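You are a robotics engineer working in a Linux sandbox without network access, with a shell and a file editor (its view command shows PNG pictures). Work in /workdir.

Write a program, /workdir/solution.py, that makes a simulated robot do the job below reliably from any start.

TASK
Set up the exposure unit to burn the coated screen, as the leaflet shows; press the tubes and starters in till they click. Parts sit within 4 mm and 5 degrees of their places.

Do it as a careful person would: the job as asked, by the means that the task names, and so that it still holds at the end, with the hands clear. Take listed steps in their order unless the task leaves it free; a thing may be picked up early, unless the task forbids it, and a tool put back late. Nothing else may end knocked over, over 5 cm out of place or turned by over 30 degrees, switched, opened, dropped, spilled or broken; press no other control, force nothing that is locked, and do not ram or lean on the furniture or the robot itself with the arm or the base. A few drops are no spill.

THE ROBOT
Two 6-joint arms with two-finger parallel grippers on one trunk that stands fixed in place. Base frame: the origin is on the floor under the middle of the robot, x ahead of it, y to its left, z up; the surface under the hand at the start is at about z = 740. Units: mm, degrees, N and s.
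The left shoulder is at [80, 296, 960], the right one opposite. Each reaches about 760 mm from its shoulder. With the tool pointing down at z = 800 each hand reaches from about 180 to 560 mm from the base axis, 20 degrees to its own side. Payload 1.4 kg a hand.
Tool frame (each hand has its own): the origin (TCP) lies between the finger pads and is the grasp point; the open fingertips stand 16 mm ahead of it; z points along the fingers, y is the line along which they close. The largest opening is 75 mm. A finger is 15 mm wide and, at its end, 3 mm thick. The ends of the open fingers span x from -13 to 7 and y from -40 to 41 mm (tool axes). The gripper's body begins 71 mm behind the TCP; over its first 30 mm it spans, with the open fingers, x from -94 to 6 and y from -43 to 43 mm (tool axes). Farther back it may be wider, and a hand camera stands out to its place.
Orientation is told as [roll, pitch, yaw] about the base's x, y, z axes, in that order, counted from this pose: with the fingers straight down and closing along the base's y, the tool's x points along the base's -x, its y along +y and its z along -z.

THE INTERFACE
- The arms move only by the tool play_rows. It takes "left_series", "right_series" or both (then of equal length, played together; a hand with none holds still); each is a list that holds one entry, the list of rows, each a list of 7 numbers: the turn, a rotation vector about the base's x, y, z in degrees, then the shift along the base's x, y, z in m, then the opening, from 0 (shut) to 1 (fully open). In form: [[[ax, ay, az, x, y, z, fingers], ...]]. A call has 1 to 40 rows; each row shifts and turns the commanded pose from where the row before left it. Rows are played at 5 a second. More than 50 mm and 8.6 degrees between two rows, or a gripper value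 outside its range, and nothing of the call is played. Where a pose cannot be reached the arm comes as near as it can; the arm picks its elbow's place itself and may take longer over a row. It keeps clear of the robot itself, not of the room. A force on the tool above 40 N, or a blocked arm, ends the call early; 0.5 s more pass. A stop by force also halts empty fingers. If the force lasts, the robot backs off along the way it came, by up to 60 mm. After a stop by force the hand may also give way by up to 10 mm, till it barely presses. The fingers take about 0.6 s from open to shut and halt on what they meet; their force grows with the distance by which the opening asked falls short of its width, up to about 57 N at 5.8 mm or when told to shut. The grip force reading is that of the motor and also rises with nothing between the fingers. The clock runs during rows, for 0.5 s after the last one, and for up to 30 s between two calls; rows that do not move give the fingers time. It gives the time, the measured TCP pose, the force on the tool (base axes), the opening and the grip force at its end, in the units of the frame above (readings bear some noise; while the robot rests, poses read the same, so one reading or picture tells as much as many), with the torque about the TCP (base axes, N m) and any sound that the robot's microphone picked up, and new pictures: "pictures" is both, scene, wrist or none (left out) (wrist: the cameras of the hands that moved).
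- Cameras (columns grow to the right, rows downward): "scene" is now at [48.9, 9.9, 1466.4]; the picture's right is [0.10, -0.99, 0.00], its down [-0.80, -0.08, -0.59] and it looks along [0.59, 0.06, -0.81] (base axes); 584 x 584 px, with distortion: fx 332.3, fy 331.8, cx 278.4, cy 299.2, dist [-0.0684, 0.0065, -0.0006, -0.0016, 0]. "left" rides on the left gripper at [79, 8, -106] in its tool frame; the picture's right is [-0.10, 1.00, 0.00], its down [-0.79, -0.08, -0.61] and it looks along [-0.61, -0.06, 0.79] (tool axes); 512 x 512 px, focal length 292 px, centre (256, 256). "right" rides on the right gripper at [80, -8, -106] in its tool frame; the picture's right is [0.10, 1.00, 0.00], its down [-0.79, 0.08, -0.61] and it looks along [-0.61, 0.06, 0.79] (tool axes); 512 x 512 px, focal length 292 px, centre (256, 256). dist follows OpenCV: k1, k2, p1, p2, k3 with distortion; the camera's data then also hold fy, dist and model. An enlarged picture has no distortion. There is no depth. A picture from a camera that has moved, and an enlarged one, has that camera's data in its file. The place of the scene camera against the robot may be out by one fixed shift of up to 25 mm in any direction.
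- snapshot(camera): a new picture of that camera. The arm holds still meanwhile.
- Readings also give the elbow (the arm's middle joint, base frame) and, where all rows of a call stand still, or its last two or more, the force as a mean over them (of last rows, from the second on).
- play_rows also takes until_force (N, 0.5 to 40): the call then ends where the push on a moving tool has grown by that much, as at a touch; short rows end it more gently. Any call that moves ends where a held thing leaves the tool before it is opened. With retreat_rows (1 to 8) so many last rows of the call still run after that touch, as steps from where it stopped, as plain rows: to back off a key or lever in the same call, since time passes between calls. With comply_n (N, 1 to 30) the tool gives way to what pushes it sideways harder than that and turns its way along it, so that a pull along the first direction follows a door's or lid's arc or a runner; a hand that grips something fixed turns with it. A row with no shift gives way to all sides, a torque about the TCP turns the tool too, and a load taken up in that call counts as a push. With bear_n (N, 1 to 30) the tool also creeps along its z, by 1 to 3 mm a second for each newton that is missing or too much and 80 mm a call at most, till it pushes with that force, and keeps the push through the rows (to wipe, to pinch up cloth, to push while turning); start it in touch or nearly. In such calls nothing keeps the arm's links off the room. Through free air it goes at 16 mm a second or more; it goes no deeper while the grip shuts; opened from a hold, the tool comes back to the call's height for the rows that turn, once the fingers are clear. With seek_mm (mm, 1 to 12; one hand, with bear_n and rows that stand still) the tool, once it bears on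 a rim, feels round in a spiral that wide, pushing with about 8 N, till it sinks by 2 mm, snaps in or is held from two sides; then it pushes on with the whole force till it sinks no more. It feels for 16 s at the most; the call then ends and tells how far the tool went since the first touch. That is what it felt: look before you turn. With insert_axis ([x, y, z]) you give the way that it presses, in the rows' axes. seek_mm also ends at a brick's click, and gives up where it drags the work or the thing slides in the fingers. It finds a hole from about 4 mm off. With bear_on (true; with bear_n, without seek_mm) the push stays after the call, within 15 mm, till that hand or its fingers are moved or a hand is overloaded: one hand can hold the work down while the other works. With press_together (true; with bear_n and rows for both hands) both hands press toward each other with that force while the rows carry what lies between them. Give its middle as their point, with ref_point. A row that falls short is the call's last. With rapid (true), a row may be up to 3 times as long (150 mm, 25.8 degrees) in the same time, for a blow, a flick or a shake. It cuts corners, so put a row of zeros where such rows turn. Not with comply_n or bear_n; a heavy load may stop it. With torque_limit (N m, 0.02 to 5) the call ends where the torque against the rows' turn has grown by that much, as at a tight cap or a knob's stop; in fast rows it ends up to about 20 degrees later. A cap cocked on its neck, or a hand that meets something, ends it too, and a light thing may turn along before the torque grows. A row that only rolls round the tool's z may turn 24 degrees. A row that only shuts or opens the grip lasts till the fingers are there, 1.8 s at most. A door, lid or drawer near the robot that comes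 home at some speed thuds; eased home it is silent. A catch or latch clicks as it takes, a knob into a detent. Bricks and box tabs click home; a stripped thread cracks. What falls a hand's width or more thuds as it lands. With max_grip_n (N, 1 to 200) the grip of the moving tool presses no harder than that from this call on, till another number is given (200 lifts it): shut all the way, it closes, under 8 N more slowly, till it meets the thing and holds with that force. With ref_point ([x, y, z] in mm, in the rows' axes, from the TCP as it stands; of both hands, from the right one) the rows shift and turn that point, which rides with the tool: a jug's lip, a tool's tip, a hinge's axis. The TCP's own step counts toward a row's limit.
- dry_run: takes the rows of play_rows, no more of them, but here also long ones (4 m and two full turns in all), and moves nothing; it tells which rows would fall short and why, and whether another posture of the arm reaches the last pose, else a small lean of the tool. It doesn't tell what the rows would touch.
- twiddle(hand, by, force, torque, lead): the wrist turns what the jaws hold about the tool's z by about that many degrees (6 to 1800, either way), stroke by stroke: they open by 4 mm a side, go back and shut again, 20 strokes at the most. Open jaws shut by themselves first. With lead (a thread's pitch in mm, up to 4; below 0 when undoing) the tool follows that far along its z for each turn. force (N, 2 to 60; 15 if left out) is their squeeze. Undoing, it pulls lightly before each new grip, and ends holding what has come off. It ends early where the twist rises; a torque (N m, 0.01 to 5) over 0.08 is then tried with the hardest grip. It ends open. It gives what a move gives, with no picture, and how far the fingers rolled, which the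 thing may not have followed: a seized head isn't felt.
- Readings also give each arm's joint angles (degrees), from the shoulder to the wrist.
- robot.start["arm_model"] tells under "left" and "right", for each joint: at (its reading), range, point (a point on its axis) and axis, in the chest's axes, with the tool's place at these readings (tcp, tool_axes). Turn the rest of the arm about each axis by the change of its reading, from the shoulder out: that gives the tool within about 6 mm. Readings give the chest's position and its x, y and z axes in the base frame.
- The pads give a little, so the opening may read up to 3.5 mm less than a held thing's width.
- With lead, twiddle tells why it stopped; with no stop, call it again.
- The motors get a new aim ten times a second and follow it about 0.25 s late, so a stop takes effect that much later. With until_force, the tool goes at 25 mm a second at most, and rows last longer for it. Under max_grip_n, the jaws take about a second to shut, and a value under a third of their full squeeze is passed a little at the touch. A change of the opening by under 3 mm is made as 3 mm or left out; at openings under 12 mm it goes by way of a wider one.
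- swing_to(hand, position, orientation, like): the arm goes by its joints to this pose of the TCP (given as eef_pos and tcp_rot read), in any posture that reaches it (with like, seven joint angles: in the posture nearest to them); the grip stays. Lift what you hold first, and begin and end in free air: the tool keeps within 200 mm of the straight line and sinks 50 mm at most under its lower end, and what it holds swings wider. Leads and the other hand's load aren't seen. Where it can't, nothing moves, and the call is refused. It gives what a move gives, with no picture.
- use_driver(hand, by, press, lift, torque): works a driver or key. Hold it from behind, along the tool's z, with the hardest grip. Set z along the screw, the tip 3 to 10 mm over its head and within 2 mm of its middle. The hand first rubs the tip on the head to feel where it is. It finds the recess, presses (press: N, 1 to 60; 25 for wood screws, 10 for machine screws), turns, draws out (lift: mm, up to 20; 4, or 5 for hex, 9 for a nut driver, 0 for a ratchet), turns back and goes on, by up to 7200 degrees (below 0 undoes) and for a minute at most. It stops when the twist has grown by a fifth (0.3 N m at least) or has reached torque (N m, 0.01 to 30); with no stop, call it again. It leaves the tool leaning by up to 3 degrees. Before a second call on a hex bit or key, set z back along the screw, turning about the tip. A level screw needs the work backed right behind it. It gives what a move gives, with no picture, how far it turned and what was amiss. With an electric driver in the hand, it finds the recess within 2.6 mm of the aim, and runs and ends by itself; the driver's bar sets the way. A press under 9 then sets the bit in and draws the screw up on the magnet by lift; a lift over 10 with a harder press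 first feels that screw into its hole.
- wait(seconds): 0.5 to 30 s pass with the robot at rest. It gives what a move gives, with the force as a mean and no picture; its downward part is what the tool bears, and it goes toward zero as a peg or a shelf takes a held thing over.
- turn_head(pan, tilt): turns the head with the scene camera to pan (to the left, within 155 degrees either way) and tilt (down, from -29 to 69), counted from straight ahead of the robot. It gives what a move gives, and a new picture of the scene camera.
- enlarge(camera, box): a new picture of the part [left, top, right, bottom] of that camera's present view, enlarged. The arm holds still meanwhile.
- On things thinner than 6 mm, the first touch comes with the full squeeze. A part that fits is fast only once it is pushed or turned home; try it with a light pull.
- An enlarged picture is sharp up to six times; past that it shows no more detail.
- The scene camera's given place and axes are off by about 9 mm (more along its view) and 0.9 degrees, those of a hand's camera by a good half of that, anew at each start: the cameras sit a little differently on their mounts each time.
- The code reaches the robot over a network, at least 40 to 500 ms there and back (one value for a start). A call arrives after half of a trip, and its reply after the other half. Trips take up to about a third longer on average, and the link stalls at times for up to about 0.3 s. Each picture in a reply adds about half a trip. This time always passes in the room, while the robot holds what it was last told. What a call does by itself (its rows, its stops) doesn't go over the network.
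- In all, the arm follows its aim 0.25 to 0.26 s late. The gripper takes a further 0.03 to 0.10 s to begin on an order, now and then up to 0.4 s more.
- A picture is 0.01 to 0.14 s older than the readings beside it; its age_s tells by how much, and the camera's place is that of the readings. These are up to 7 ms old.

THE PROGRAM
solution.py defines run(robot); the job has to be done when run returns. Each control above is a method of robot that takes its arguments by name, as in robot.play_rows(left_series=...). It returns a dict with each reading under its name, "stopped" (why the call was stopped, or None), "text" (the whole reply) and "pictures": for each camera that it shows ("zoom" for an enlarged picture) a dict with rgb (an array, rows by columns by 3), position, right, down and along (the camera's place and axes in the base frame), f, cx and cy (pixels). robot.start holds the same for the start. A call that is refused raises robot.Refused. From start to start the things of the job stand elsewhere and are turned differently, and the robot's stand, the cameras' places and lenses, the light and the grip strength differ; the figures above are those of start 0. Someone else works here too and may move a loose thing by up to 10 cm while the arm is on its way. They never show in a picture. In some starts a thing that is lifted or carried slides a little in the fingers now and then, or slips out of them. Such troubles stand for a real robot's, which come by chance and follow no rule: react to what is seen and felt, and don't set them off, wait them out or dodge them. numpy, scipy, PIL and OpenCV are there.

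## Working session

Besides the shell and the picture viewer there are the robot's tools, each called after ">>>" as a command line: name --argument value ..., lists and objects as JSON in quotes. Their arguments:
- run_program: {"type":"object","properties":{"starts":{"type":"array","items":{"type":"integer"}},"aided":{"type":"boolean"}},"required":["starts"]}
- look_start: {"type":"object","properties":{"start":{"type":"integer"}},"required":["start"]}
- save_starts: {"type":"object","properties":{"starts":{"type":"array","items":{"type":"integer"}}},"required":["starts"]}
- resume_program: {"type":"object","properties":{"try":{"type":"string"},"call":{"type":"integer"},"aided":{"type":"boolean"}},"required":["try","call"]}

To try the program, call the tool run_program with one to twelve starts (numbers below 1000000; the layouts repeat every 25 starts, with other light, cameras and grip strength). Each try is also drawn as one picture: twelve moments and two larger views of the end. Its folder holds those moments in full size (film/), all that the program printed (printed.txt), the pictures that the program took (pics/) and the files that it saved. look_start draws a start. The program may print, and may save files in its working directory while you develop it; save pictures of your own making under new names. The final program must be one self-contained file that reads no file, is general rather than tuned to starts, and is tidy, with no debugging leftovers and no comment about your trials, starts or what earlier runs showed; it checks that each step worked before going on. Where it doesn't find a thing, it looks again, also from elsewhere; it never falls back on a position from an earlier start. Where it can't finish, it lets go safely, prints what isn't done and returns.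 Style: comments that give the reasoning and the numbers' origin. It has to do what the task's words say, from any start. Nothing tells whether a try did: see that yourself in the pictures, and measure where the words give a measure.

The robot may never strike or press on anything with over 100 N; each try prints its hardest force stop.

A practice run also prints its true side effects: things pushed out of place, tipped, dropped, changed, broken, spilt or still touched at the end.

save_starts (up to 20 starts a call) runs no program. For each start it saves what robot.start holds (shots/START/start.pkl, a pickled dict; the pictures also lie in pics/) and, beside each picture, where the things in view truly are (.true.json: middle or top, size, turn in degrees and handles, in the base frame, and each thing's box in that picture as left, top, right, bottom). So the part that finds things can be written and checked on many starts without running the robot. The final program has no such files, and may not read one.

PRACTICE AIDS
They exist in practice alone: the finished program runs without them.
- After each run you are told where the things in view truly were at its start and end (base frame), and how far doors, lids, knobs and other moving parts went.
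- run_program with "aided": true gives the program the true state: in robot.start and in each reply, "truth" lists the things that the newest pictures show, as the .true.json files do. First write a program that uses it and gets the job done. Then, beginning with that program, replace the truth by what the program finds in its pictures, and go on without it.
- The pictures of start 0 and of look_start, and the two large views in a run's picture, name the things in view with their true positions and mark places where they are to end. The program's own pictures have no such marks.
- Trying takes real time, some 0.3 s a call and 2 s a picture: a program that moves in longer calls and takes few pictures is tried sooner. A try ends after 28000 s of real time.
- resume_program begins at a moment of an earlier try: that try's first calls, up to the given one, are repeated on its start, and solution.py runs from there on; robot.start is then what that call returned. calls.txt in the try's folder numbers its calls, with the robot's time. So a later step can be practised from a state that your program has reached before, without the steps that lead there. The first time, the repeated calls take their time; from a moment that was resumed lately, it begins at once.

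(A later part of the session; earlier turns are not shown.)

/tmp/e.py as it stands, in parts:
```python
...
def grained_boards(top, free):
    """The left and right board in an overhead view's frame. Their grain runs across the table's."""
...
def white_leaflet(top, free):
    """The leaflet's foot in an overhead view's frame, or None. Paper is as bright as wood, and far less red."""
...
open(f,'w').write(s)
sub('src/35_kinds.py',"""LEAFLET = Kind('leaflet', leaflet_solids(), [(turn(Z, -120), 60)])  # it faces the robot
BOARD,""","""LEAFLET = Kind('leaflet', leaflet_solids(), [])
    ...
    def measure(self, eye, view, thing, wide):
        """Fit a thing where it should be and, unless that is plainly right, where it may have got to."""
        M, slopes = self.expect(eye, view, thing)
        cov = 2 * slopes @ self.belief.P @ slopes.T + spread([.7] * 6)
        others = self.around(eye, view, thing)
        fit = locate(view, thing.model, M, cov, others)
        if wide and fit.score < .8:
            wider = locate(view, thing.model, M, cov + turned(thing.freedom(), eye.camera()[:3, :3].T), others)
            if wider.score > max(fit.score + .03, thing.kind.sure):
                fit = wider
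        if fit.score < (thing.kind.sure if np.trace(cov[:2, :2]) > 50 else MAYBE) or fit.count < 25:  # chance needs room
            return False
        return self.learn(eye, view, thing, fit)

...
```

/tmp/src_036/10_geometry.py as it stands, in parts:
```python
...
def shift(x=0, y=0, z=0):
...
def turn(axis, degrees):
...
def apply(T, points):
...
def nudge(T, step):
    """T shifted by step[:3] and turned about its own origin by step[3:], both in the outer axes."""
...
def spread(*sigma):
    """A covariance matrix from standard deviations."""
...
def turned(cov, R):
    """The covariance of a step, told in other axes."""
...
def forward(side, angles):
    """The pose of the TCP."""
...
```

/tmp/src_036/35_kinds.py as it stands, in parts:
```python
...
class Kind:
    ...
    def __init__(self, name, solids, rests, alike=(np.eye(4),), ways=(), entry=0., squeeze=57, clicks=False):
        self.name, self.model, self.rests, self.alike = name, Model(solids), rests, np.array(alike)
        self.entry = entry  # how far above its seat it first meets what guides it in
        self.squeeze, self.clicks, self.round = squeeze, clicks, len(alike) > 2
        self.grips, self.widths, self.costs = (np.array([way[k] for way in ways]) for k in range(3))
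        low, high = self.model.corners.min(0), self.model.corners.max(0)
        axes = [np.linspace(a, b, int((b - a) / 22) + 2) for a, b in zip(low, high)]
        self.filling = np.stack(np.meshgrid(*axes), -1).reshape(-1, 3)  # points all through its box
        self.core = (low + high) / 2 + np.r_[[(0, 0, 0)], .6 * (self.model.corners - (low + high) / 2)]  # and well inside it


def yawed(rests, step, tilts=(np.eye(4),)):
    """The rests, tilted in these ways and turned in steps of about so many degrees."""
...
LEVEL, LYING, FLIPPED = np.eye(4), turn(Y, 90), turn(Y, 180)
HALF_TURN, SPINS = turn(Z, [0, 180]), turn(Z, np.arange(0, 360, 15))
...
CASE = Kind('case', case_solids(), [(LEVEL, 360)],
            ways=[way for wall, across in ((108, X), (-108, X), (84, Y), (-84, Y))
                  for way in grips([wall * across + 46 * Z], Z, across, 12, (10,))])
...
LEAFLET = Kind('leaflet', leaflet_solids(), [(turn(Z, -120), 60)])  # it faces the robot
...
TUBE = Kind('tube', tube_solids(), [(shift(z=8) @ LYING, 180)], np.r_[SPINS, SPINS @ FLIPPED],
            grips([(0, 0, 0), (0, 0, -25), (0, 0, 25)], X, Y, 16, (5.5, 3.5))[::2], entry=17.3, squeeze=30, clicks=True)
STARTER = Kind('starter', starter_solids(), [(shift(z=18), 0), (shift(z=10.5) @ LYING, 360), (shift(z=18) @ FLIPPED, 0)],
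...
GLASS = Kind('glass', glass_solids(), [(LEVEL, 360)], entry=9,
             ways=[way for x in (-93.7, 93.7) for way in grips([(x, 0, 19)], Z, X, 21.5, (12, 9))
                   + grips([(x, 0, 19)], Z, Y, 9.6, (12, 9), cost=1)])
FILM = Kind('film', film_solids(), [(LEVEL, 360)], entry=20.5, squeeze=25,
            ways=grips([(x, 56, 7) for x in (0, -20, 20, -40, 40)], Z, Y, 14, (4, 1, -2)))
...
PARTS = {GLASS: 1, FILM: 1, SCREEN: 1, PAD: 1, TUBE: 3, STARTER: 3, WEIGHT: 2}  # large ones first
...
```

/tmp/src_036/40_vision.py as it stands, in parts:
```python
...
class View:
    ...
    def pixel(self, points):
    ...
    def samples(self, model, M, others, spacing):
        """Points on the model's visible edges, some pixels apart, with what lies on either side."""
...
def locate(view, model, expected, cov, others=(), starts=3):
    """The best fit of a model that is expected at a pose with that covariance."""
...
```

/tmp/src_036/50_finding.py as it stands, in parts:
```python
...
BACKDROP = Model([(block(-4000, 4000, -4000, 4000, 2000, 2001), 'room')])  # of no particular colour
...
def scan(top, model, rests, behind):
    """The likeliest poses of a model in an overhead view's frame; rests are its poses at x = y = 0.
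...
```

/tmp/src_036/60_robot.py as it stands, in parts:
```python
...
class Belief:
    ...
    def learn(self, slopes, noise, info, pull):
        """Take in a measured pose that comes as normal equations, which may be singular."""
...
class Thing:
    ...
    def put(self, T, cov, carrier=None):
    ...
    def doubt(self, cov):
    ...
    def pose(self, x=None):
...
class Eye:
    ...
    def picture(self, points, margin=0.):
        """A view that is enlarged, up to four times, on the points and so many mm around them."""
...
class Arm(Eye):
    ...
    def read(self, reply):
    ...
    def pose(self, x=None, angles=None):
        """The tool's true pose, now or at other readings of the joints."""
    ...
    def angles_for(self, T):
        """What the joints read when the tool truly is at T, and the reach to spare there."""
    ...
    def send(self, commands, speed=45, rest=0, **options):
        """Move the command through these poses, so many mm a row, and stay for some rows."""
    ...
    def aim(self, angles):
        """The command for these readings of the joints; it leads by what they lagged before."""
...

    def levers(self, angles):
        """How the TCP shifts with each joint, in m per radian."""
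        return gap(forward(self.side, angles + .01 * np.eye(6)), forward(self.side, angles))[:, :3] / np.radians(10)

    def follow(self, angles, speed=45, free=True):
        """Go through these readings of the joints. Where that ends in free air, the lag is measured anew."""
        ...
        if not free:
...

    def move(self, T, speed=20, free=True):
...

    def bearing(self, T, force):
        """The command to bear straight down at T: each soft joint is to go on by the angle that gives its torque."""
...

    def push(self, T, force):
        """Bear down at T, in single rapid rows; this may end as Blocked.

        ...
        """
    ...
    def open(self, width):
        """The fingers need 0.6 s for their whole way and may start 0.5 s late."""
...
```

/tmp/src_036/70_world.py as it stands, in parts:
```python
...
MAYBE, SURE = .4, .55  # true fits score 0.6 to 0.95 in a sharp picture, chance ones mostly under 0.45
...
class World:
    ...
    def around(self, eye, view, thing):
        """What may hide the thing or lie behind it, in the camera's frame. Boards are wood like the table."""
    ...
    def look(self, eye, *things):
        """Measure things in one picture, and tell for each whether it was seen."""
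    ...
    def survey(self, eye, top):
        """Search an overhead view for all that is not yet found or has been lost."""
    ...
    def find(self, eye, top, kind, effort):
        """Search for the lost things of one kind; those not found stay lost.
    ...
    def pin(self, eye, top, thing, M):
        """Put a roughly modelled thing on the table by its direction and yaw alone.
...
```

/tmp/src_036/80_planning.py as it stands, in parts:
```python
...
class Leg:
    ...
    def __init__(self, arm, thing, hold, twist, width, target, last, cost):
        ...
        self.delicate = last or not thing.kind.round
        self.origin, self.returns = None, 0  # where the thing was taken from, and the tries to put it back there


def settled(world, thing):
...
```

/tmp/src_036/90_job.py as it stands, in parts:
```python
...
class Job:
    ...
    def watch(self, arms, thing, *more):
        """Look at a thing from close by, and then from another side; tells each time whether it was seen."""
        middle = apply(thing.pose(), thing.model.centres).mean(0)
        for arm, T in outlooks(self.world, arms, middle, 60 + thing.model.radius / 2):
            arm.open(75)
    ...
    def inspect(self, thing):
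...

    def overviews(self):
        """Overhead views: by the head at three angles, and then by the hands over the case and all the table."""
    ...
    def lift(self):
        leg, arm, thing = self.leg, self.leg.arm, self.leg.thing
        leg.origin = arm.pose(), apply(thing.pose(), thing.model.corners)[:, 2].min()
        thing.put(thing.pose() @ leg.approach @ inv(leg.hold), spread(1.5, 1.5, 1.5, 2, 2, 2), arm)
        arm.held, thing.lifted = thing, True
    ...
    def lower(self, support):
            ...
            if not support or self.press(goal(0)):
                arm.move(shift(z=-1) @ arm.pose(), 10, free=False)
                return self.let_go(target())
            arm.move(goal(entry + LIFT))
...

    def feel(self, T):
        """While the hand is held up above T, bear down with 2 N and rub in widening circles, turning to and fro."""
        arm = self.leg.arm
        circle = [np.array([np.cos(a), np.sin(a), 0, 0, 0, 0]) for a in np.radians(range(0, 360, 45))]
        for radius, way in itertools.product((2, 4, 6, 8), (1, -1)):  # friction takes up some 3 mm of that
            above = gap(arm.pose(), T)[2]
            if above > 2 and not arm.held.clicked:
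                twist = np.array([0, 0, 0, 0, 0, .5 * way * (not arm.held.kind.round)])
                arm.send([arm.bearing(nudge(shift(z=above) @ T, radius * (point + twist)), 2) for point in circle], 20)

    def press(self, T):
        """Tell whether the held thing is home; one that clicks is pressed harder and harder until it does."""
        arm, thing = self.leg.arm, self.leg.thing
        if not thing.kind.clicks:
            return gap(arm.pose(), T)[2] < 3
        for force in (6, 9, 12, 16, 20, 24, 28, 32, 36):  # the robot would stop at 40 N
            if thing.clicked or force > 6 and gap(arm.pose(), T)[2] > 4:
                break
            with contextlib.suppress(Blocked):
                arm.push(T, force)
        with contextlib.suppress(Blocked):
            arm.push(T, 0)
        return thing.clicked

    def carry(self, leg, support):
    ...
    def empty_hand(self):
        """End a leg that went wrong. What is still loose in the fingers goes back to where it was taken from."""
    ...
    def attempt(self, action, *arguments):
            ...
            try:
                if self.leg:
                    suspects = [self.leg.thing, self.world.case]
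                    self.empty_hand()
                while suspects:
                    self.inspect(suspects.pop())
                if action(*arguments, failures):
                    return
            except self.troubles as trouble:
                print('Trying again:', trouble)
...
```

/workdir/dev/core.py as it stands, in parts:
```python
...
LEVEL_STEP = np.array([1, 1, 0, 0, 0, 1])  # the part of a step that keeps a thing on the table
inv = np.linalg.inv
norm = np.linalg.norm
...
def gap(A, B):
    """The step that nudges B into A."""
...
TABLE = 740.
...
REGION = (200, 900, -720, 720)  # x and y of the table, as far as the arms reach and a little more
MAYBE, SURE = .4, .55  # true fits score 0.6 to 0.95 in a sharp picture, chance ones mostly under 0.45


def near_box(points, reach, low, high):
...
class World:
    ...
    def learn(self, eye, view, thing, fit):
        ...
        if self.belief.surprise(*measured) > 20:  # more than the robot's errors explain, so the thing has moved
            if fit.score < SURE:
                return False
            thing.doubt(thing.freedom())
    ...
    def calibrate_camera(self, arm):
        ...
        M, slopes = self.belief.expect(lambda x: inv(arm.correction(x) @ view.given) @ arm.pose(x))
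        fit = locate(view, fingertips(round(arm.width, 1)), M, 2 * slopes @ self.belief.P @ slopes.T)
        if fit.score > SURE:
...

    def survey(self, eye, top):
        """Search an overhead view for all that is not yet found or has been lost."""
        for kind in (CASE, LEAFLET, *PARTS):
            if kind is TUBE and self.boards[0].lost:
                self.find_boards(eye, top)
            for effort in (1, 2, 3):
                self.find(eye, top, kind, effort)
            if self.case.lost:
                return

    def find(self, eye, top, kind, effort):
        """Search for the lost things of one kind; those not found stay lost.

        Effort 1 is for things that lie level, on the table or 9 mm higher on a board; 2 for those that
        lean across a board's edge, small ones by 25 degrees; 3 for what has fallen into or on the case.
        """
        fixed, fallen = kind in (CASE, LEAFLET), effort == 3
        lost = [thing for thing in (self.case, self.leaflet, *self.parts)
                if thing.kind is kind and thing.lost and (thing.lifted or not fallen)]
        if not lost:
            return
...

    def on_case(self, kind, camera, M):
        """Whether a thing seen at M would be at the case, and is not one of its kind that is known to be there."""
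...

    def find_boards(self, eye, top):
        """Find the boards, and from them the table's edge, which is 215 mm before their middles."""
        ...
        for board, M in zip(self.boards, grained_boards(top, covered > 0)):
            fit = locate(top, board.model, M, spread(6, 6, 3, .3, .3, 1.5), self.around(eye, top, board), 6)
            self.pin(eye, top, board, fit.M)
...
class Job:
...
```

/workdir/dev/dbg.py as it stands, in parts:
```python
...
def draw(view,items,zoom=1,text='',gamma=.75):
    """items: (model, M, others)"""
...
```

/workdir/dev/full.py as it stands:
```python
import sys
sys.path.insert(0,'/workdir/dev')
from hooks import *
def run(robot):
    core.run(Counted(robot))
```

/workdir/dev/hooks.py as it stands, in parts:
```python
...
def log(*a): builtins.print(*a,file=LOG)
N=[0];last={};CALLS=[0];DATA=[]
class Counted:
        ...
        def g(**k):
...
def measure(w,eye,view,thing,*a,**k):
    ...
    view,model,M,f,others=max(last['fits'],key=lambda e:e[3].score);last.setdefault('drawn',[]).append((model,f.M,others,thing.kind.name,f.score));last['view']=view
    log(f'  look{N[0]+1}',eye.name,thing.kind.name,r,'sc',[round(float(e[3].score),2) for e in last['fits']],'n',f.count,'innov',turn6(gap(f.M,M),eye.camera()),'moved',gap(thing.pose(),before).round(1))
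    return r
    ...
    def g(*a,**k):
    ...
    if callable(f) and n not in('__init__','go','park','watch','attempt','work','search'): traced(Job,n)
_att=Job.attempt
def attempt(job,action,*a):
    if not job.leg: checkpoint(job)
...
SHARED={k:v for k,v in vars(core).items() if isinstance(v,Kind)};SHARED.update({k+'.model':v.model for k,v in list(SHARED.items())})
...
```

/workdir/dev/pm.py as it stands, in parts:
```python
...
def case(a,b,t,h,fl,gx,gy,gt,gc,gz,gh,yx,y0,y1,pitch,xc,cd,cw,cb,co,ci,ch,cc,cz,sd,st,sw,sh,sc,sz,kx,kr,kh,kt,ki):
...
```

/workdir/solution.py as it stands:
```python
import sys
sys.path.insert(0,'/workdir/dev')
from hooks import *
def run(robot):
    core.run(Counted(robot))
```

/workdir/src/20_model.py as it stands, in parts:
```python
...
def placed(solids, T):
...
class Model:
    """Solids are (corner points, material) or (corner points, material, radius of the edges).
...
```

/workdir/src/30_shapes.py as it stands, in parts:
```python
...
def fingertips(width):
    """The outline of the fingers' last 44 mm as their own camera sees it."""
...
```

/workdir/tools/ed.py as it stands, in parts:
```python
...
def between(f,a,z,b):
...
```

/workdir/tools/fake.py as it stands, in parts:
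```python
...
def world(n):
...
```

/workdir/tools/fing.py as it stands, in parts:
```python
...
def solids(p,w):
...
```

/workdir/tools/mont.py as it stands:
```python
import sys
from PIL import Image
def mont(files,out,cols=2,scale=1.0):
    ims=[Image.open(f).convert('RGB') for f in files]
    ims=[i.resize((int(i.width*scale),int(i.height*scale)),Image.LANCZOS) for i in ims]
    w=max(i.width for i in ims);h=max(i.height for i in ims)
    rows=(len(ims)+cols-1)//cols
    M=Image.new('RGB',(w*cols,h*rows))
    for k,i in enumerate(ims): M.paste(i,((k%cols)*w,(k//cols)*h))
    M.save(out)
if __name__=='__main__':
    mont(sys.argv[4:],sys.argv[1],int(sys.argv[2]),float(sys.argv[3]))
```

View /workdir/v/a.png

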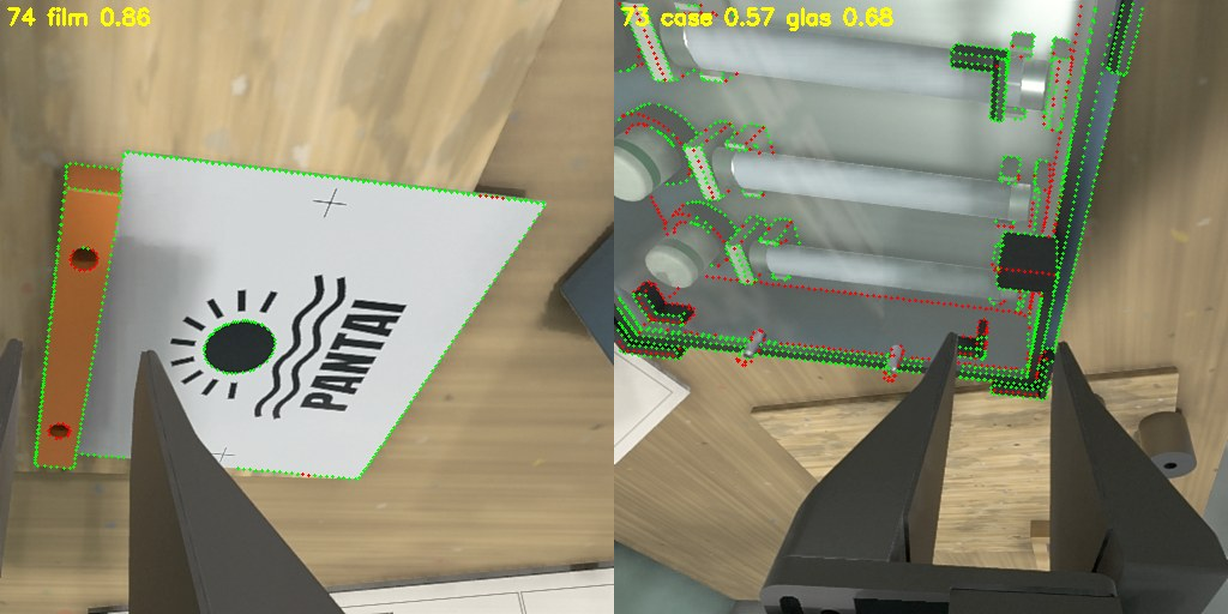

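```bash
cd /workdir && sed -i 's/thing.kind.sure/sure(thing.model)/g' /tmp/e.py && cat >> /tmp/e.py <<'E'
sub(f,"""MAYBE, SURE = .4, .55  # true fits score 0.6 to 0.95 in a sharp picture, chance ones mostly under 0.45

""",'''MAYBE = .4  # the least score of a fit in the very place where a thing is expected


def sure(model):
    """The score that chance does not reach. True fits get 0.6 to 0.95, but 0.5 for the case under its glass."""
    return .45 if model.radius > 120 else .55

''')
sub(f,"            if fit.score < SURE:\n","            if fit.score < sure(thing.model):\n")
between(f,"        fit = locate(view, fingertips","    def overview",'''        model = fingertips(round(arm.width, 1))
        fit = locate(view, model, M, 2 * slopes @ self.belief.P @ slopes.T)
        if fit.score > sure(model):
            self.belief.learn(slopes, spread(.3, .3, .5, .3, .3, .3), fit.info, fit.pull + fit.info @ gap(fit.M, M))

''')
between(f,"    def survey(self, eye, top):","    def find(self",'''    def survey(self, eye, top):
        """Search an overhead view for all that is not yet found or has been lost."""
        for effort in (1, 2):
            self.find(eye, top, CASE, effort)
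        if self.case.lost:
            return
        if self.leaflet.lost and eye is self.head and (M := white_leaflet(top, self.uncovered(eye, top))) is not None:
            self.pin(eye, top, self.leaflet, M)
        for kind in PARTS:
            if kind is TUBE and self.boards[0].lost:
                self.find_boards(eye, top)
            for effort in (1, 2, 3):
                self.find(eye, top, kind, effort)

    def laden_case(self):
        """The model of the case together with all that has been put in."""
        things = [self.case] + [part for part in self.parts if isinstance(part.carrier, Thing)]
        return Model([solid for thing in things for solid in placed(thing.model.source, inv(self.case.pose()) @ thing.pose())])

''')
between(f,"        fixed, fallen = kind in (CASE, LEAFLET)","    def on_case",'''        fixed, fallen = kind is CASE, effort == 3
        lost = [thing for thing in self.lost() if thing.kind is kind and (thing.lifted or not fallen)]
        if not lost:
            return
        model = self.laden_case() if fixed and self.case.base is not None else kind.model
        height, depth, lean = ((0, .1, .05) if fixed else (25 if kind.clicks else 70, 20, 20) if fallen
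                               else (7, 5, 550 / model.radius))
        tilts = np.r_[[LEVEL], turn(Y, (-lean, lean)), turn(X, (-lean, lean))][:2 * effort - 1]
        rests = shift(z=TABLE + height) @ yawed(kind.rests, np.clip(1100 / model.radius, 4, 20), tilts)
        camera, possible = eye.camera(top), self.on_case if fallen else self.on_table
        candidates = (M for M in scan(top, model, rests, [(BACKDROP, LEVEL)] * fallen) if possible(kind, camera, M))
        candidates = list(itertools.islice(candidates, 3 + 2 * len(lost) + 7 * fallen))
        if kind in (CASE, GLASS):  # little tells their backs from their fronts
            candidates += [M @ HALF_TURN[1] for M in candidates[:2]]
        cov = effort * spread(5, 5, 10, lean / 3 + 1, lean / 3 + 1, 5)

        def fit_in(view, M):
            fit = locate(view, model, inv(view.given) @ top.given @ M, turned(cov, eye.camera(view)[:3, :3].T),
                         self.around(eye, view, None), 2 if effort == 1 else 8)
            whole = len(view.samples(model, fit.M, (), 5)[0]) + 1
            fit.score *= min(1, 2 * fit.count / whole)  # what is mostly hidden fits too easily
            return fit

        for fit, rest in sorted(((fit_in(top, M), camera @ M) for M in candidates), key=lambda entry: -entry[0].score):
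            if not lost or fit.score < MAYBE or not possible(kind, eye.camera(top), fit.M):
                continue
            view = eye.picture(apply(eye.camera(top) @ fit.M, model.corners), 12)
            fit = fit_in(view, fit.M)
            if fit.score > sure(model):
                thing = lost.pop()
                thing.put(nudge(rest, gap(eye.camera(view) @ fit.M, rest) * LEVEL_STEP),
                          spread(100, 100, depth, lean / 2, lean / 2, 20))
                self.learn(eye, view, thing, fit)
                if not fixed:  # from afar, a small flaw of the model looks like a large change of distance
                    thing.doubt(spread(3, 3, 5, 2, 2, 1) * (1 + 3 * fallen))

    def on_table(self, kind, camera, M):
        """Whether a thing seen at M would be on the table, before the leaflet and not in another's place."""
        T = camera @ M
        for other in self.things(*self.boards):
            low, high = other.model.corners.min(0), other.model.corners.max(0)
            if other is self.leaflet:
                low, high = low - (60, 25, 0), high + (60, 500, 0)  # its lower edge passes for a tube
            local = apply(inv(other.pose()) @ T, kind.core)
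            if ((local > low - (0, 0, 10)) & (local < high)).all(1).any():
                return False
        return T[0, 3] > self.edge - 10

''')
between(f,"    def find_boards(self","            fit = locate(top, board.model",'''    def uncovered(self, eye, top):
        """A map of an overhead view: 0 where known things are, and 1 elsewhere."""
        free = np.ones(top.rgb.shape[:2], np.uint8)
        for thing in self.things():
            pixels = top.pixel(apply(inv(eye.camera(top)) @ thing.pose(), thing.model.corners))
            cv2.fillConvexPoly(free, cv2.convexHull(np.int32(pixels)), 0)
        return free

    def find_boards(self, eye, top):
        """Find the boards, and from them the table's edge, which is 215 mm before their middles."""
        for board, M in zip(self.boards, grained_boards(top, self.uncovered(eye, top))):
''')

# --- bearing at the thing's middle, closed-loop feel
f='src/60_robot.py'
between(f,"    def levers(self, angles):","    def follow",'''    def levers(self, angles, point=(0, 0, 0)):
        """How a point on the tool shifts with each joint, in m per radian."""
        places = apply(forward(self.side, angles + .01 * np.eye(7, 6, -1)), [point])[:, 0]
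        return (places[1:] - places[0]) / np.radians(10)

''')
between(f,"    def bearing(self, T, force):","    def push",'''    def bearing(self, T, force, point=(0, 0, 0)):
        """The command to bear straight down at T: each soft joint is to go on by the angle that gives its torque."""
        angles = self.angles_for(T)[0]
        return self.aim(angles - np.degrees(self.levers(angles, point)[:, 2] * force / self.STIFFNESS))

''')
f='src/90_job.py'
sub(f,"        middle = apply(thing.pose(), thing.model.centres).mean(0)\n","        middle = apply(thing.pose(), [thing.model.middle])[0]\n")
sub(f,"""        leg.origin = arm.pose(), apply(thing.pose(), thing.model.corners)[:, 2].min()
""","""        leg.origin, leg.unladen = (arm.pose(), apply(thing.pose(), thing.model.corners)[:, 2].min()), arm.lag
""")
sub(f,"""                arm.move(shift(z=-1) @ arm.pose(), 10, free=False)
                return""","""                arm.lag = leg.unladen  # else the arm would spring away as it opens
                arm.move(shift(z=-1) @ arm.pose(), 10, free=False)
                return""")
between(f,"    def feel(self, T):","        for force in (6,",'''    def feel(self, T):
        """While the hand is held up above T, bear lightly on the thing and rub in widening circles, turning to and fro.

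        The soft arm slides only what rubs very little, and friction takes up 3 mm of each circle.
        They end on opposite sides, so what the ends miss on average is how far the hand has crept.
        """
        arm, thing, lead = self.leg.arm, self.leg.thing, np.zeros(6)
        middle = apply(inv(arm.pose()) @ thing.pose(), [thing.model.middle])[0]
        circle = [np.array([np.cos(a), np.sin(a), 0, 0, 0, .5 * (not thing.kind.round)]) for a in np.radians(range(0, 360, 45))]
        for radius in (2, -2, 4, -4, 5, -5, 6, -6, 8, -8):
            miss = gap(T, arm.pose())
            if -miss[2] < thing.kind.home - 1 or thing.clicked:
                break
            lead += .4 * miss * LEVEL_STEP
            force = 1.3 if -miss[2] > thing.kind.entry - 3 else 2.5
            arm.send([arm.bearing(nudge(shift(z=-miss[2]) @ T, lead + radius * point), force, middle) for point in circle], 20)

    def press(self, T):
        """Tell whether the held thing is home; one that clicks is pressed harder and harder until it does."""
        arm, thing = self.leg.arm, self.leg.thing
        if not thing.kind.clicks:
            miss = gap(T, arm.pose())
            return -miss[2] < thing.kind.home and norm(miss[:2]) < 6
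''')
sub(f,"""                if self.leg:
                    suspects = [self.leg.thing, self.world.case]
                    self.empty_hand()
                while suspects:
                    self.inspect(suspects.pop())
""","""                if self.leg:
                    suspects = [self.leg.thing, self.world.case]
                    self.empty_hand()
                while suspects:
                    self.inspect(suspects.pop())
                    if not suspects:
                        self.review()
""")
sub(f,"    def overviews(self):",'''    def review(self):
        """A part that jams may lift or shift what lies under it. Such steps count as undone."""
        while self.seated and not self.seated[-1].clicked and not any(self.watch(self.world.arms, self.seated[-1])):
            top = self.seated.pop()
            top.carrier, top.lost = None, True

    def overviews(self):''')
sub('src/80_planning.py',"""        self.origin, self.returns = None, 0  # where the thing was taken from, and the tries to put it back there
""","""        self.origin, self.returns = None, 0  # where the thing was taken from, and the tries to put it back there
        self.unladen = None  # the arm's lag before it took the load
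""")
sub('src/35_kinds.py',"""        self.squeeze, self.clicks, self.round""","""        self.home = 3 if clicks else max(3, entry / 4)  # how far above its seat it may seem to be when it is in
        self.squeeze, self.clicks, self.round""")
sub('src/35_kinds.py',"entry=20.5","entry=17")
E
python /tmp/e.py && python tools/build.py && cat > /tmp/t.py <<'E'
import sys;sys.path.insert(0,'/workdir/tools')
from fake import *
import cv2
out=[]
for n in (0,1,2,3,4,5,7,8,11,12,13,14):
    w=world(n);t=time.time()
    _wl=core.white_leaflet
    w.survey(w.head,w.top);cam=inv(w.head.camera(w.top))
    print(n,'%.0fs'%(time.time()-t),[t.kind.name for t in w.lost()],w.leaflet.lost or w.leaflet.pose()[:2,3].round(),[b.pose()[:2,3].round() for b in w.boards])
    im=draw(w.top,[(t.model,cam@t.pose(),[]) for t in (w.leaflet,*w.boards) if not t.lost])
    out.append(cv2.resize(im[:,150:1290],None,fx=.42,fy=.42,interpolation=cv2.INTER_AREA)[...,::-1])
cv2.imwrite('v/a.png',np.vstack([np.hstack(out[i:i+3]) for i in range(0,len(out),3)]))
E
python /tmp/t.py
```

```text
1885 lines
0 18s [] [684.  40.] [array([448., 401.]), array([ 456., -278.])]
1 17s [] [737. -59.] [array([468., 334.]), array([ 485., -305.])]
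2 16s [] [730. 118.] [array([449., 427.]), array([ 481., -261.])]
3 18s ['pad'] [ 741. -131.] [array([518., 338.]), array([ 511., -340.])]
4 17s [] [688. 104.] [array([439., 428.]), array([ 450., -275.])]
5 16s [] [723. -14.] [array([464., 327.]), array([ 474., -316.])]
7 17s [] [767. -78.] [array([506., 240.]), array([ 516., -442.])]
8 18s [] [676.  18.] [array([405., 470.]), array([ 416., -248.])]
11 17s [] [813.  63.] [array([574., 316.]), array([ 578., -318.])]
12 17s [] [819.  13.] [array([572., 424.]), array([ 562., -270.])]
13 17s [] [726.  54.] [array([499., 388.]), array([ 504., -293.])]
14 17s [] [745.  47.] [array([521., 384.]), array([ 522., -286.])]
```

View /workdir/v/a.png

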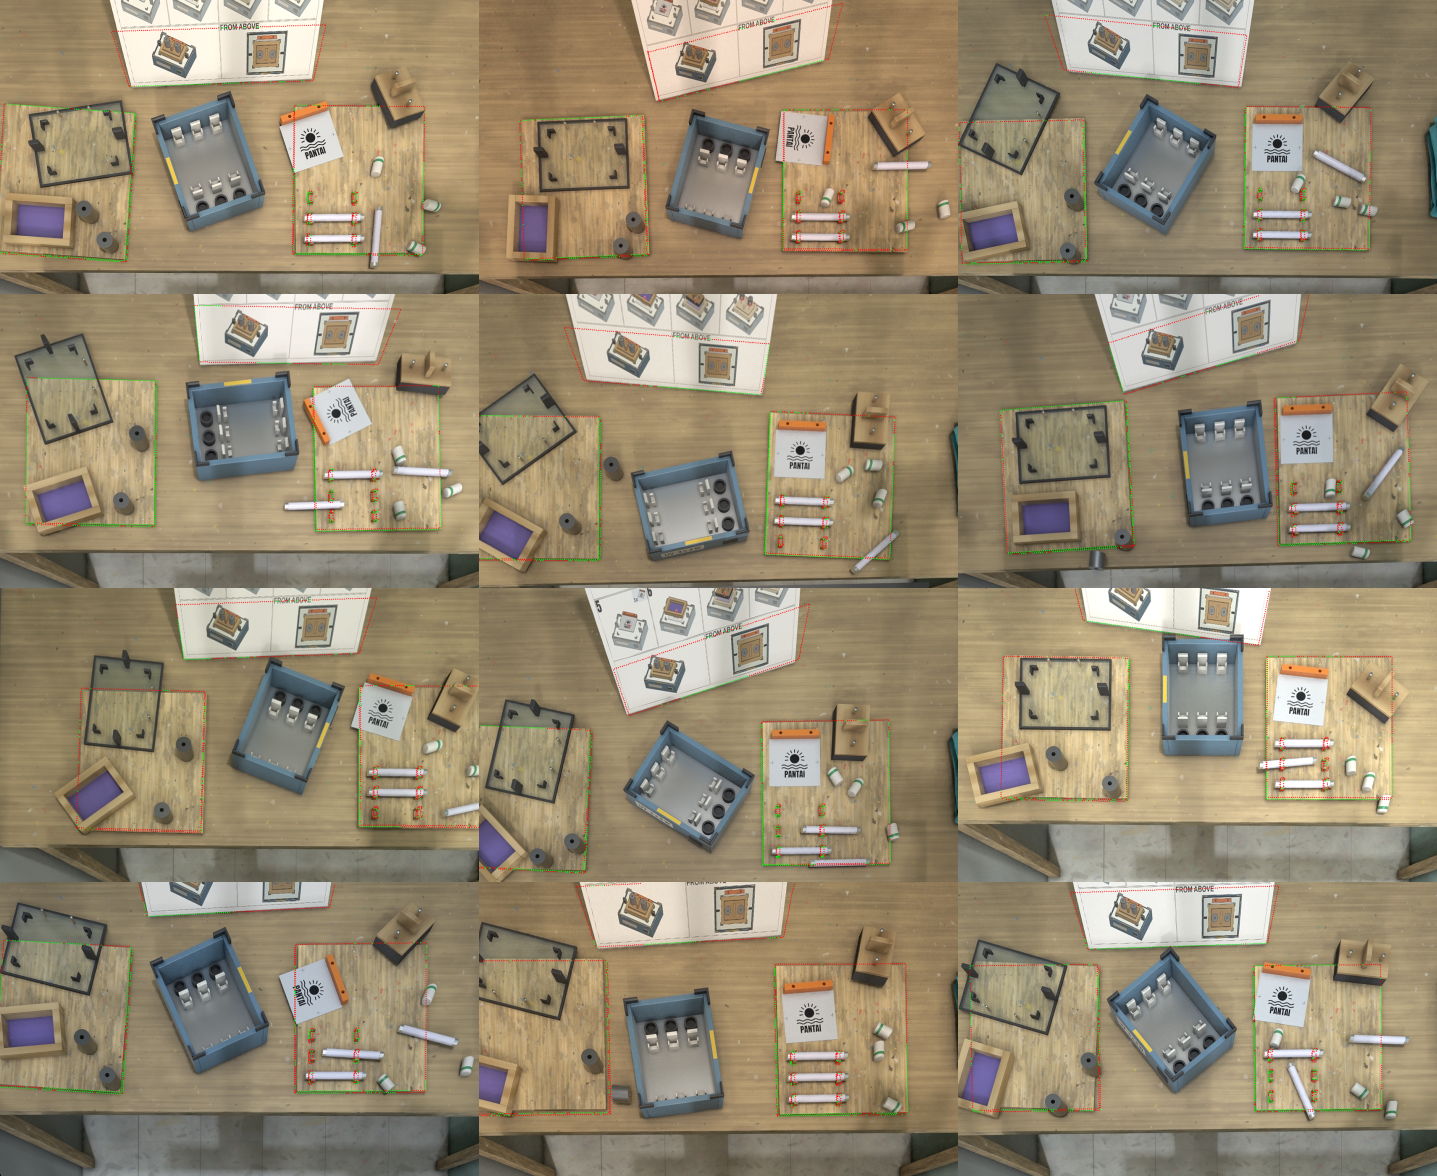

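```bash
cd /workdir && for r in 036_start26 036_start27 036_start9 036_start33; do grep "look.* pad" runs/$r/log.txt | head -3 | awk -v r=$r '{print r,$1,$6,$7}'; done; python - <<'E'
import re,subprocess
F=[]
for r in '036_start26 036_start27 036_start9'.split():
    n=re.findall(r'look(\d+) \w+ pad',open(f'/workdir/runs/{r}/log.txt').read())
    F+=[f'runs/{r}/ov/{int(k):03d}.jpg' for k in (n[0],n[2])]
subprocess.run(['python','tools/mont.py','v/a.png','3','1']+F,cwd='/workdir')
E
```

```text
036_start26 look14 [0.7, 0.71]
036_start26 look93 [0.67, 0.66]
036_start26 look94 [0.65, 0.66]
036_start27 look16 [0.67, 0.66]
036_start27 look87 [0.59, 0.58]
036_start27 look88 [0.69, 0.7]
036_start9 look17 [0.69, 0.65]
036_start9 look84 [0.58, 0.57]
036_start9 look85 [0.57, 0.6]
036_start33 look15 [0.73, 0.72]
036_start33 look88 [0.68, 0.68]
036_start33 look89 [0.64, 0.63]
```

View /workdir/v/a.png

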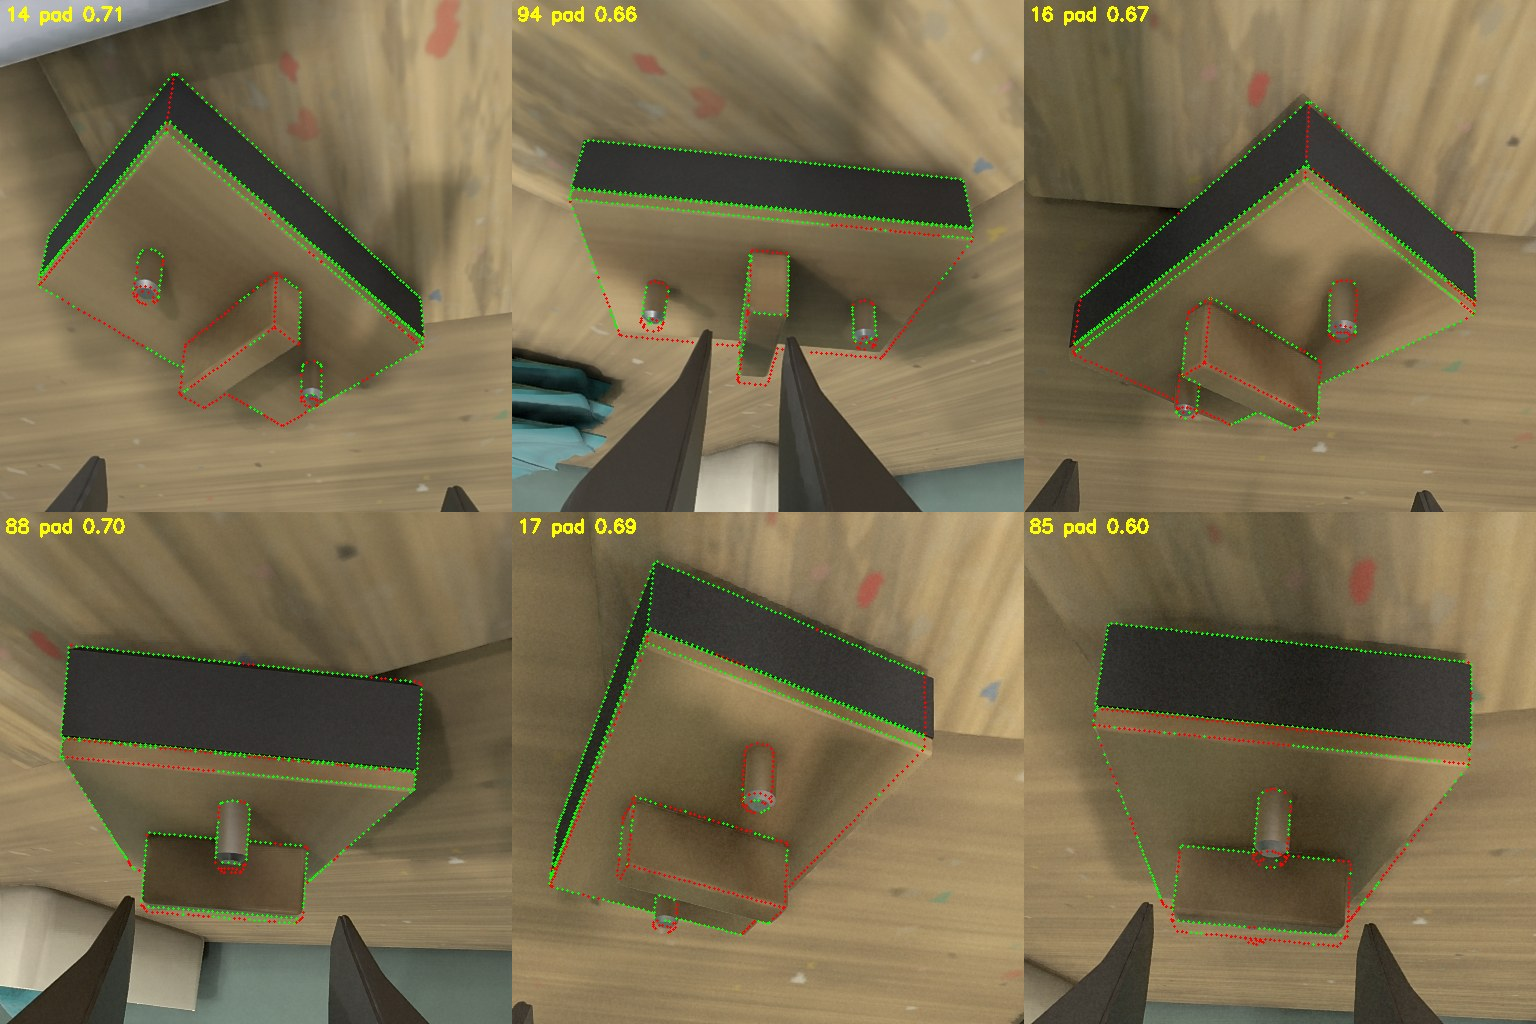

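```bash
cd /workdir && cat > /tmp/e.py <<'E'
import sys;sys.path.insert(0,"/workdir/tools");from ed import *
sub('dev/hooks.py',"""    log(f'  look{N[0]+1}',eye.name""","""    if thing.kind.name in DUMP and r and eye.name!='scene':
        os.makedirs('fits',exist_ok=True);ok,png=cv2.imencode('.png',view.rgb)
        ident=lambda m:next((k for k,v in SHARED.items() if v is m),None) or ('hand',float(2*m.solids[0][2][:,1].min()+.6))
        pickle.dump(dict(png=png,f=view.f,centre=view.centre,given=view.given,M=f.M,score=f.score,held=isinstance(thing.carrier,Arm),others=[(ident(m),T) for m,T in others]),open(f'fits/{N[0]+1:03d}_{thing.kind.name}.pkl','wb'))
    log(f'  look{N[0]+1}',eye.name""")
sub('dev/hooks.py',"N=[0];last={}","DUMP=('pad','film','screen','glass');N=[0];last={}")
sub('dev/hooks.py',"_att=Job.attempt\n","""_press=Job.press
def press(job,T):
    r=_press(job,T);th=job.leg.thing;P=th.pose();g=gap(P,T@inv(job.leg.arm.pose())@P);R=job.world.case.pose()[:3,:3].T
    log('       home',th.kind.name,r,np.r_[R@g[:3],R@g[3:]].round(1));return r
Job.press=press
_att=Job.attempt
""")
E
python /tmp/e.py; head -20 dev/dbg.py; cp dev/full.py solution.py; df -h /workdir | tail -1; du -sh runs
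```

```text
from core import *
import pickle,time,json
from PIL import Image
np.set_printoptions(precision=2,suppress=True,linewidth=170)
def draw(view,items,zoom=1,text='',gamma=.75):
    """items: (model, M, others)"""
    im=cv2.resize((255*(view.rgb/255.)**gamma).astype(np.uint8),None,fx=zoom,fy=zoom,interpolation=cv2.INTER_CUBIC)
    for model,M,others in items:
        if not len(model.edges): continue
        P,n,pairs,w=view.samples(model,M,others,5)
        if not len(P): continue
        u=view.pixel(apply(M,P));s,pl=view.peaks(u,n,pairs,3);like=(s*np.exp(-.5*(pl/1.2)**2)).max(1)
        for q,l in zip(u,like): cv2.circle(im,tuple(int(x*16) for x in((q+.5)*zoom-.5)),16,(0,255,0) if l>.4 else (255,0,0),-1,shift=4)
    cv2.putText(im,text,(5,20),0,.6,(255,255,0),2)
    return im
def sheet(ims,cols,f='/workdir/v/a.png',size=None):
    if size: ims=[cv2.resize(i,(size,size),interpolation=cv2.INTER_AREA) for i in ims]
    h=max(i.shape[0] for i in ims);n=max(i.shape[1] for i in ims);M=np.zeros((h*((len(ims)+cols-1)//cols),n*cols,3),np.uint8)
    for k,i in enumerate(ims): M[k//cols*h:k//cols*h+i.shape[0],k%cols*n:k%cols*n+i.shape[1]]=i
    Image.fromarray(M).save(f)
/dev/vda        252G  6.2G   75G   8% /
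4.7G	runs
```

>>> run_program --starts '[35,50,51,28]'

```text
start 35: the program ran to its end; ended at 1033 s after 568 calls; force stops 0; side effects: none; picture: runs/037_start35/film.png
truly, at the start (base frame, mm): exposure case middle [428.0, 101.0, 772.0], turned 89.0 degrees; glass plate middle [616.0, 517.0, 764.0], turned -19.0 degrees; film positive middle [624.0, -70.0, 755.0], turned 146.0 degrees; coated screen middle [403.0, 498.0, 759.0], turned -87.0 degrees; pressure pad middle [719.0, -307.0, 769.0], turned 98.0 degrees; steel weight middle [450.0, 355.0, 767.0], turned -87.0 degrees; steel weight middle [386.0, 309.0, 767.0], turned -121.0 degrees; lamp tube middle [379.0, -170.0, 761.0], turned -90.0 degrees; lamp starter middle [573.0, -346.0, 759.0], turned 128.0 degrees; lamp tube middle [427.0, -170.0, 761.0], turned -90.0 degrees; lamp starter middle [563.0, -254.0, 759.0], turned -99.0 degrees; lamp tube middle [475.0, -170.0, 761.0], turned -90.0 degrees; lamp starter middle [485.0, -368.0, 759.0], turned 177.0 degrees; lamp board middle [520.0, -235.0, 750.0], turned -90.0 degrees; folded teal t-shirt middle [555.0, -629.0, 792.0], turned -90.0 degrees; folded teal t-shirt middle [562.0, -623.0, 771.0], turned -89.0 degrees
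truly, at the end (base frame, mm): exposure case middle [428.0, 101.0, 772.0], turned 89.0 degrees; glass plate middle [427.0, 102.0, 811.0], turned 89.0 degrees; film positive middle [415.0, 103.0, 806.0], turned 89.0 degrees; coated screen middle [429.0, 102.0, 811.0], turned 89.0 degrees; pressure pad middle [429.0, 101.0, 826.0], turned -91.0 degrees; steel weight middle [430.0, 137.0, 845.0], turned -97.0 degrees; steel weight middle [429.0, 64.0, 845.0], turned 74.0 degrees; lamp tube middle [427.0, 77.0, 768.0], turned -91.0 degrees; lamp starter middle [383.0, 180.0, 770.0], turned -51.0 degrees; lamp tube middle [382.0, 78.0, 768.0], turned -91.0 degrees; lamp tube middle [472.0, 77.0, 768.0], turned -91.0 degrees
The exposure unit is set up.

start 50: the program ran to its end; ended at 861 s after 529 calls; force stops 0; side effects: none; picture: runs/037_start50/film.png
truly, at the start (base frame, mm): exposure case middle [482.0, 80.0, 772.0], turned -161.0 degrees; glass plate middle [542.0, 378.0, 764.0], turned -81.0 degrees; film positive middle [558.0, -153.0, 755.0], turned -71.0 degrees; coated screen middle [361.0, 467.0, 759.0], turned -94.0 degrees; pressure pad middle [647.0, -349.0, 771.0], turned -160.0 degrees; steel weight middle [377.0, 355.0, 767.0], turned 18.0 degrees; steel weight middle [309.0, 309.0, 767.0], turned -22.0 degrees; lamp tube middle [324.0, -204.0, 761.0], turned -89.0 degrees; lamp starter middle [303.0, -395.0, 759.0], turned -23.0 degrees; lamp tube middle [372.0, -204.0, 761.0], turned -89.0 degrees; lamp starter middle [403.0, -432.0, 755.0], turned -117.0 degrees; lamp tube middle [328.0, -304.0, 757.0], turned 176.0 degrees; lamp starter middle [488.0, -304.0, 759.0], turned -102.0 degrees; lamp board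 middle [465.0, -268.0, 750.0], turned -89.0 degrees; glass board middle [457.0, 415.0, 744.0], turned -94.0 degrees; folded teal t-shirt middle [505.0, -679.0, 792.0], turned -90.0 degrees
truly, at the end (base frame, mm): exposure case middle [482.0, 80.0, 772.0], turned -161.0 degrees; glass plate middle [483.0, 81.0, 811.0], turned -161.0 degrees; film positive middle [487.0, 70.0, 806.0], turned -161.0 degrees; coated screen middle [483.0, 82.0, 811.0], turned -161.0 degrees; pressure pad middle [484.0, 82.0, 826.0], turned -161.0 degrees; steel weight middle [520.0, 94.0, 845.0], turned 43.0 degrees; steel weight middle [449.0, 69.0, 845.0], turned 57.0 degrees; lamp starter middle [393.0, 96.0, 770.0], turned -15.0 degrees; lamp starter middle [423.0, 11.0, 770.0], turned 119.0 degrees; lamp starter middle [408.0, 53.0, 770.0], turned 65.0 degrees
The exposure unit is set up.

start 51: the program ran to its end; ended at 862 s after 571 calls; force stops 0; side effects: none; picture: runs/037_start51/film.png
truly, at the start (base frame, mm): exposure case middle [474.0, -16.0, 772.0], turned -16.0 degrees; glass plate middle [544.0, 308.0, 764.0], turned -88.0 degrees; film positive middle [579.0, -224.0, 755.0], turned 173.0 degrees; coated screen middle [363.0, 426.0, 759.0], turned 178.0 degrees; pressure pad middle [600.0, -438.0, 772.0], turned -148.0 degrees; steel weight middle [311.0, 208.0, 767.0], turned -141.0 degrees; steel weight middle [371.0, 179.0, 767.0], turned 159.0 degrees; lamp tube middle [337.0, -255.0, 761.0], turned -91.0 degrees; lamp starter middle [431.0, -274.0, 759.0], turned 68.0 degrees; lamp tube middle [385.0, -256.0, 761.0], turned -91.0 degrees; lamp starter middle [406.0, -557.0, 750.0], turned -82.0 degrees; lamp tube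 middle [508.0, -452.0, 757.0], turned 91.0 degrees; lamp starter middle [361.0, -458.0, 759.0], turned 14.0 degrees; lamp board middle [477.0, -322.0, 750.0], turned -91.0 degrees; glass board middle [469.0, 306.0, 744.0], turned -88.0 degrees; folded teal t-shirt middle [505.0, -729.0, 792.0], turned -90.0 degrees
truly, at the end (base frame, mm): exposure case middle [474.0, -16.0, 772.0], turned -16.0 degrees; glass plate middle [474.0, -15.0, 811.0], turned -16.0 degrees; film positive middle [478.0, -3.0, 806.0], turned -15.0 degrees; coated screen middle [473.0, -16.0, 811.0], turned -16.0 degrees; pressure pad middle [473.0, -15.0, 826.0], turned -15.0 degrees; steel weight middle [508.0, -24.0, 845.0], turned -99.0 degrees; steel weight middle [438.0, -6.0, 845.0], turned 172.0 degrees; lamp tube middle [463.0, 35.0, 768.0], turned 164.0 degrees; lamp tube middle [439.0, -52.0, 768.0], turned 164.0 degrees
Trying again: the weight is not where it was
The exposure unit is set up.

start 28: the program ran to its end; ended at 2613 s after 1611 calls; force stops 0; side effects: none; picture: runs/037_start28/film.png
truly, at the start (base frame, mm): exposure case middle [573.0, -12.0, 772.0], turned 97.0 degrees; glass plate middle [677.0, 404.0, 764.0], turned -161.0 degrees; film positive middle [627.0, -237.0, 755.0], turned 27.0 degrees; coated screen middle [411.0, 399.0, 759.0], turned 108.0 degrees; pressure pad middle [714.0, -438.0, 770.0], turned -96.0 degrees; steel weight middle [400.0, 259.0, 767.0], turned -124.0 degrees; steel weight middle [550.0, 223.0, 767.0], turned 141.0 degrees; lamp tube middle [485.0, -434.0, 757.0], turned -93.0 degrees; lamp starter middle [520.0, -380.0, 759.0], turned 110.0 degrees; lamp tube middle [405.0, -180.0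, 756.0], turned 89.0 degrees; lamp starter middle [392.0, -381.0, 759.0], turned -88.0 degrees; lamp tube middle [475.0, -270.0, 761.0], turned -89.0 degrees; lamp starter middle [445.0, -511.0, 750.0], turned -158.0 degrees; lamp board middle [521.0, -334.0, 750.0], turned -89.0 degrees; glass board middle [533.0, 344.0, 744.0], turned -91.0 degrees; folded teal t-shirt middle [555.0, -729.0, 792.0], turned -90.0 degrees
truly, at the end (base frame, mm): exposure case middle [480.0, 9.0, 772.0], turned 123.0 degrees; glass plate middle [479.0, 9.0, 811.0], turned 123.0 degrees; film positive middle [469.0, 3.0, 806.0], turned 123.0 degrees; coated screen middle [481.0, 10.0, 811.0], turned 124.0 degrees; pressure pad middle [483.0, 10.0, 826.0], turned -56.0 degrees; steel weight middle [464.0, 40.0, 845.0], turned -107.0 degrees; steel weight middle [505.0, -22.0, 845.0], turned 128.0 degrees; lamp tube middle [455.0, -36.0, 768.0], turned 123.0 degrees; lamp starter middle [474.0, 99.0, 770.0], turned 121.0 degrees; lamp starter middle [437.0, 74.0, 770.0], turned 121.0 degrees; lamp starter middle [399.0, 50.0, 770.0], turned -90.0 degrees
The exposure unit is set up.
```

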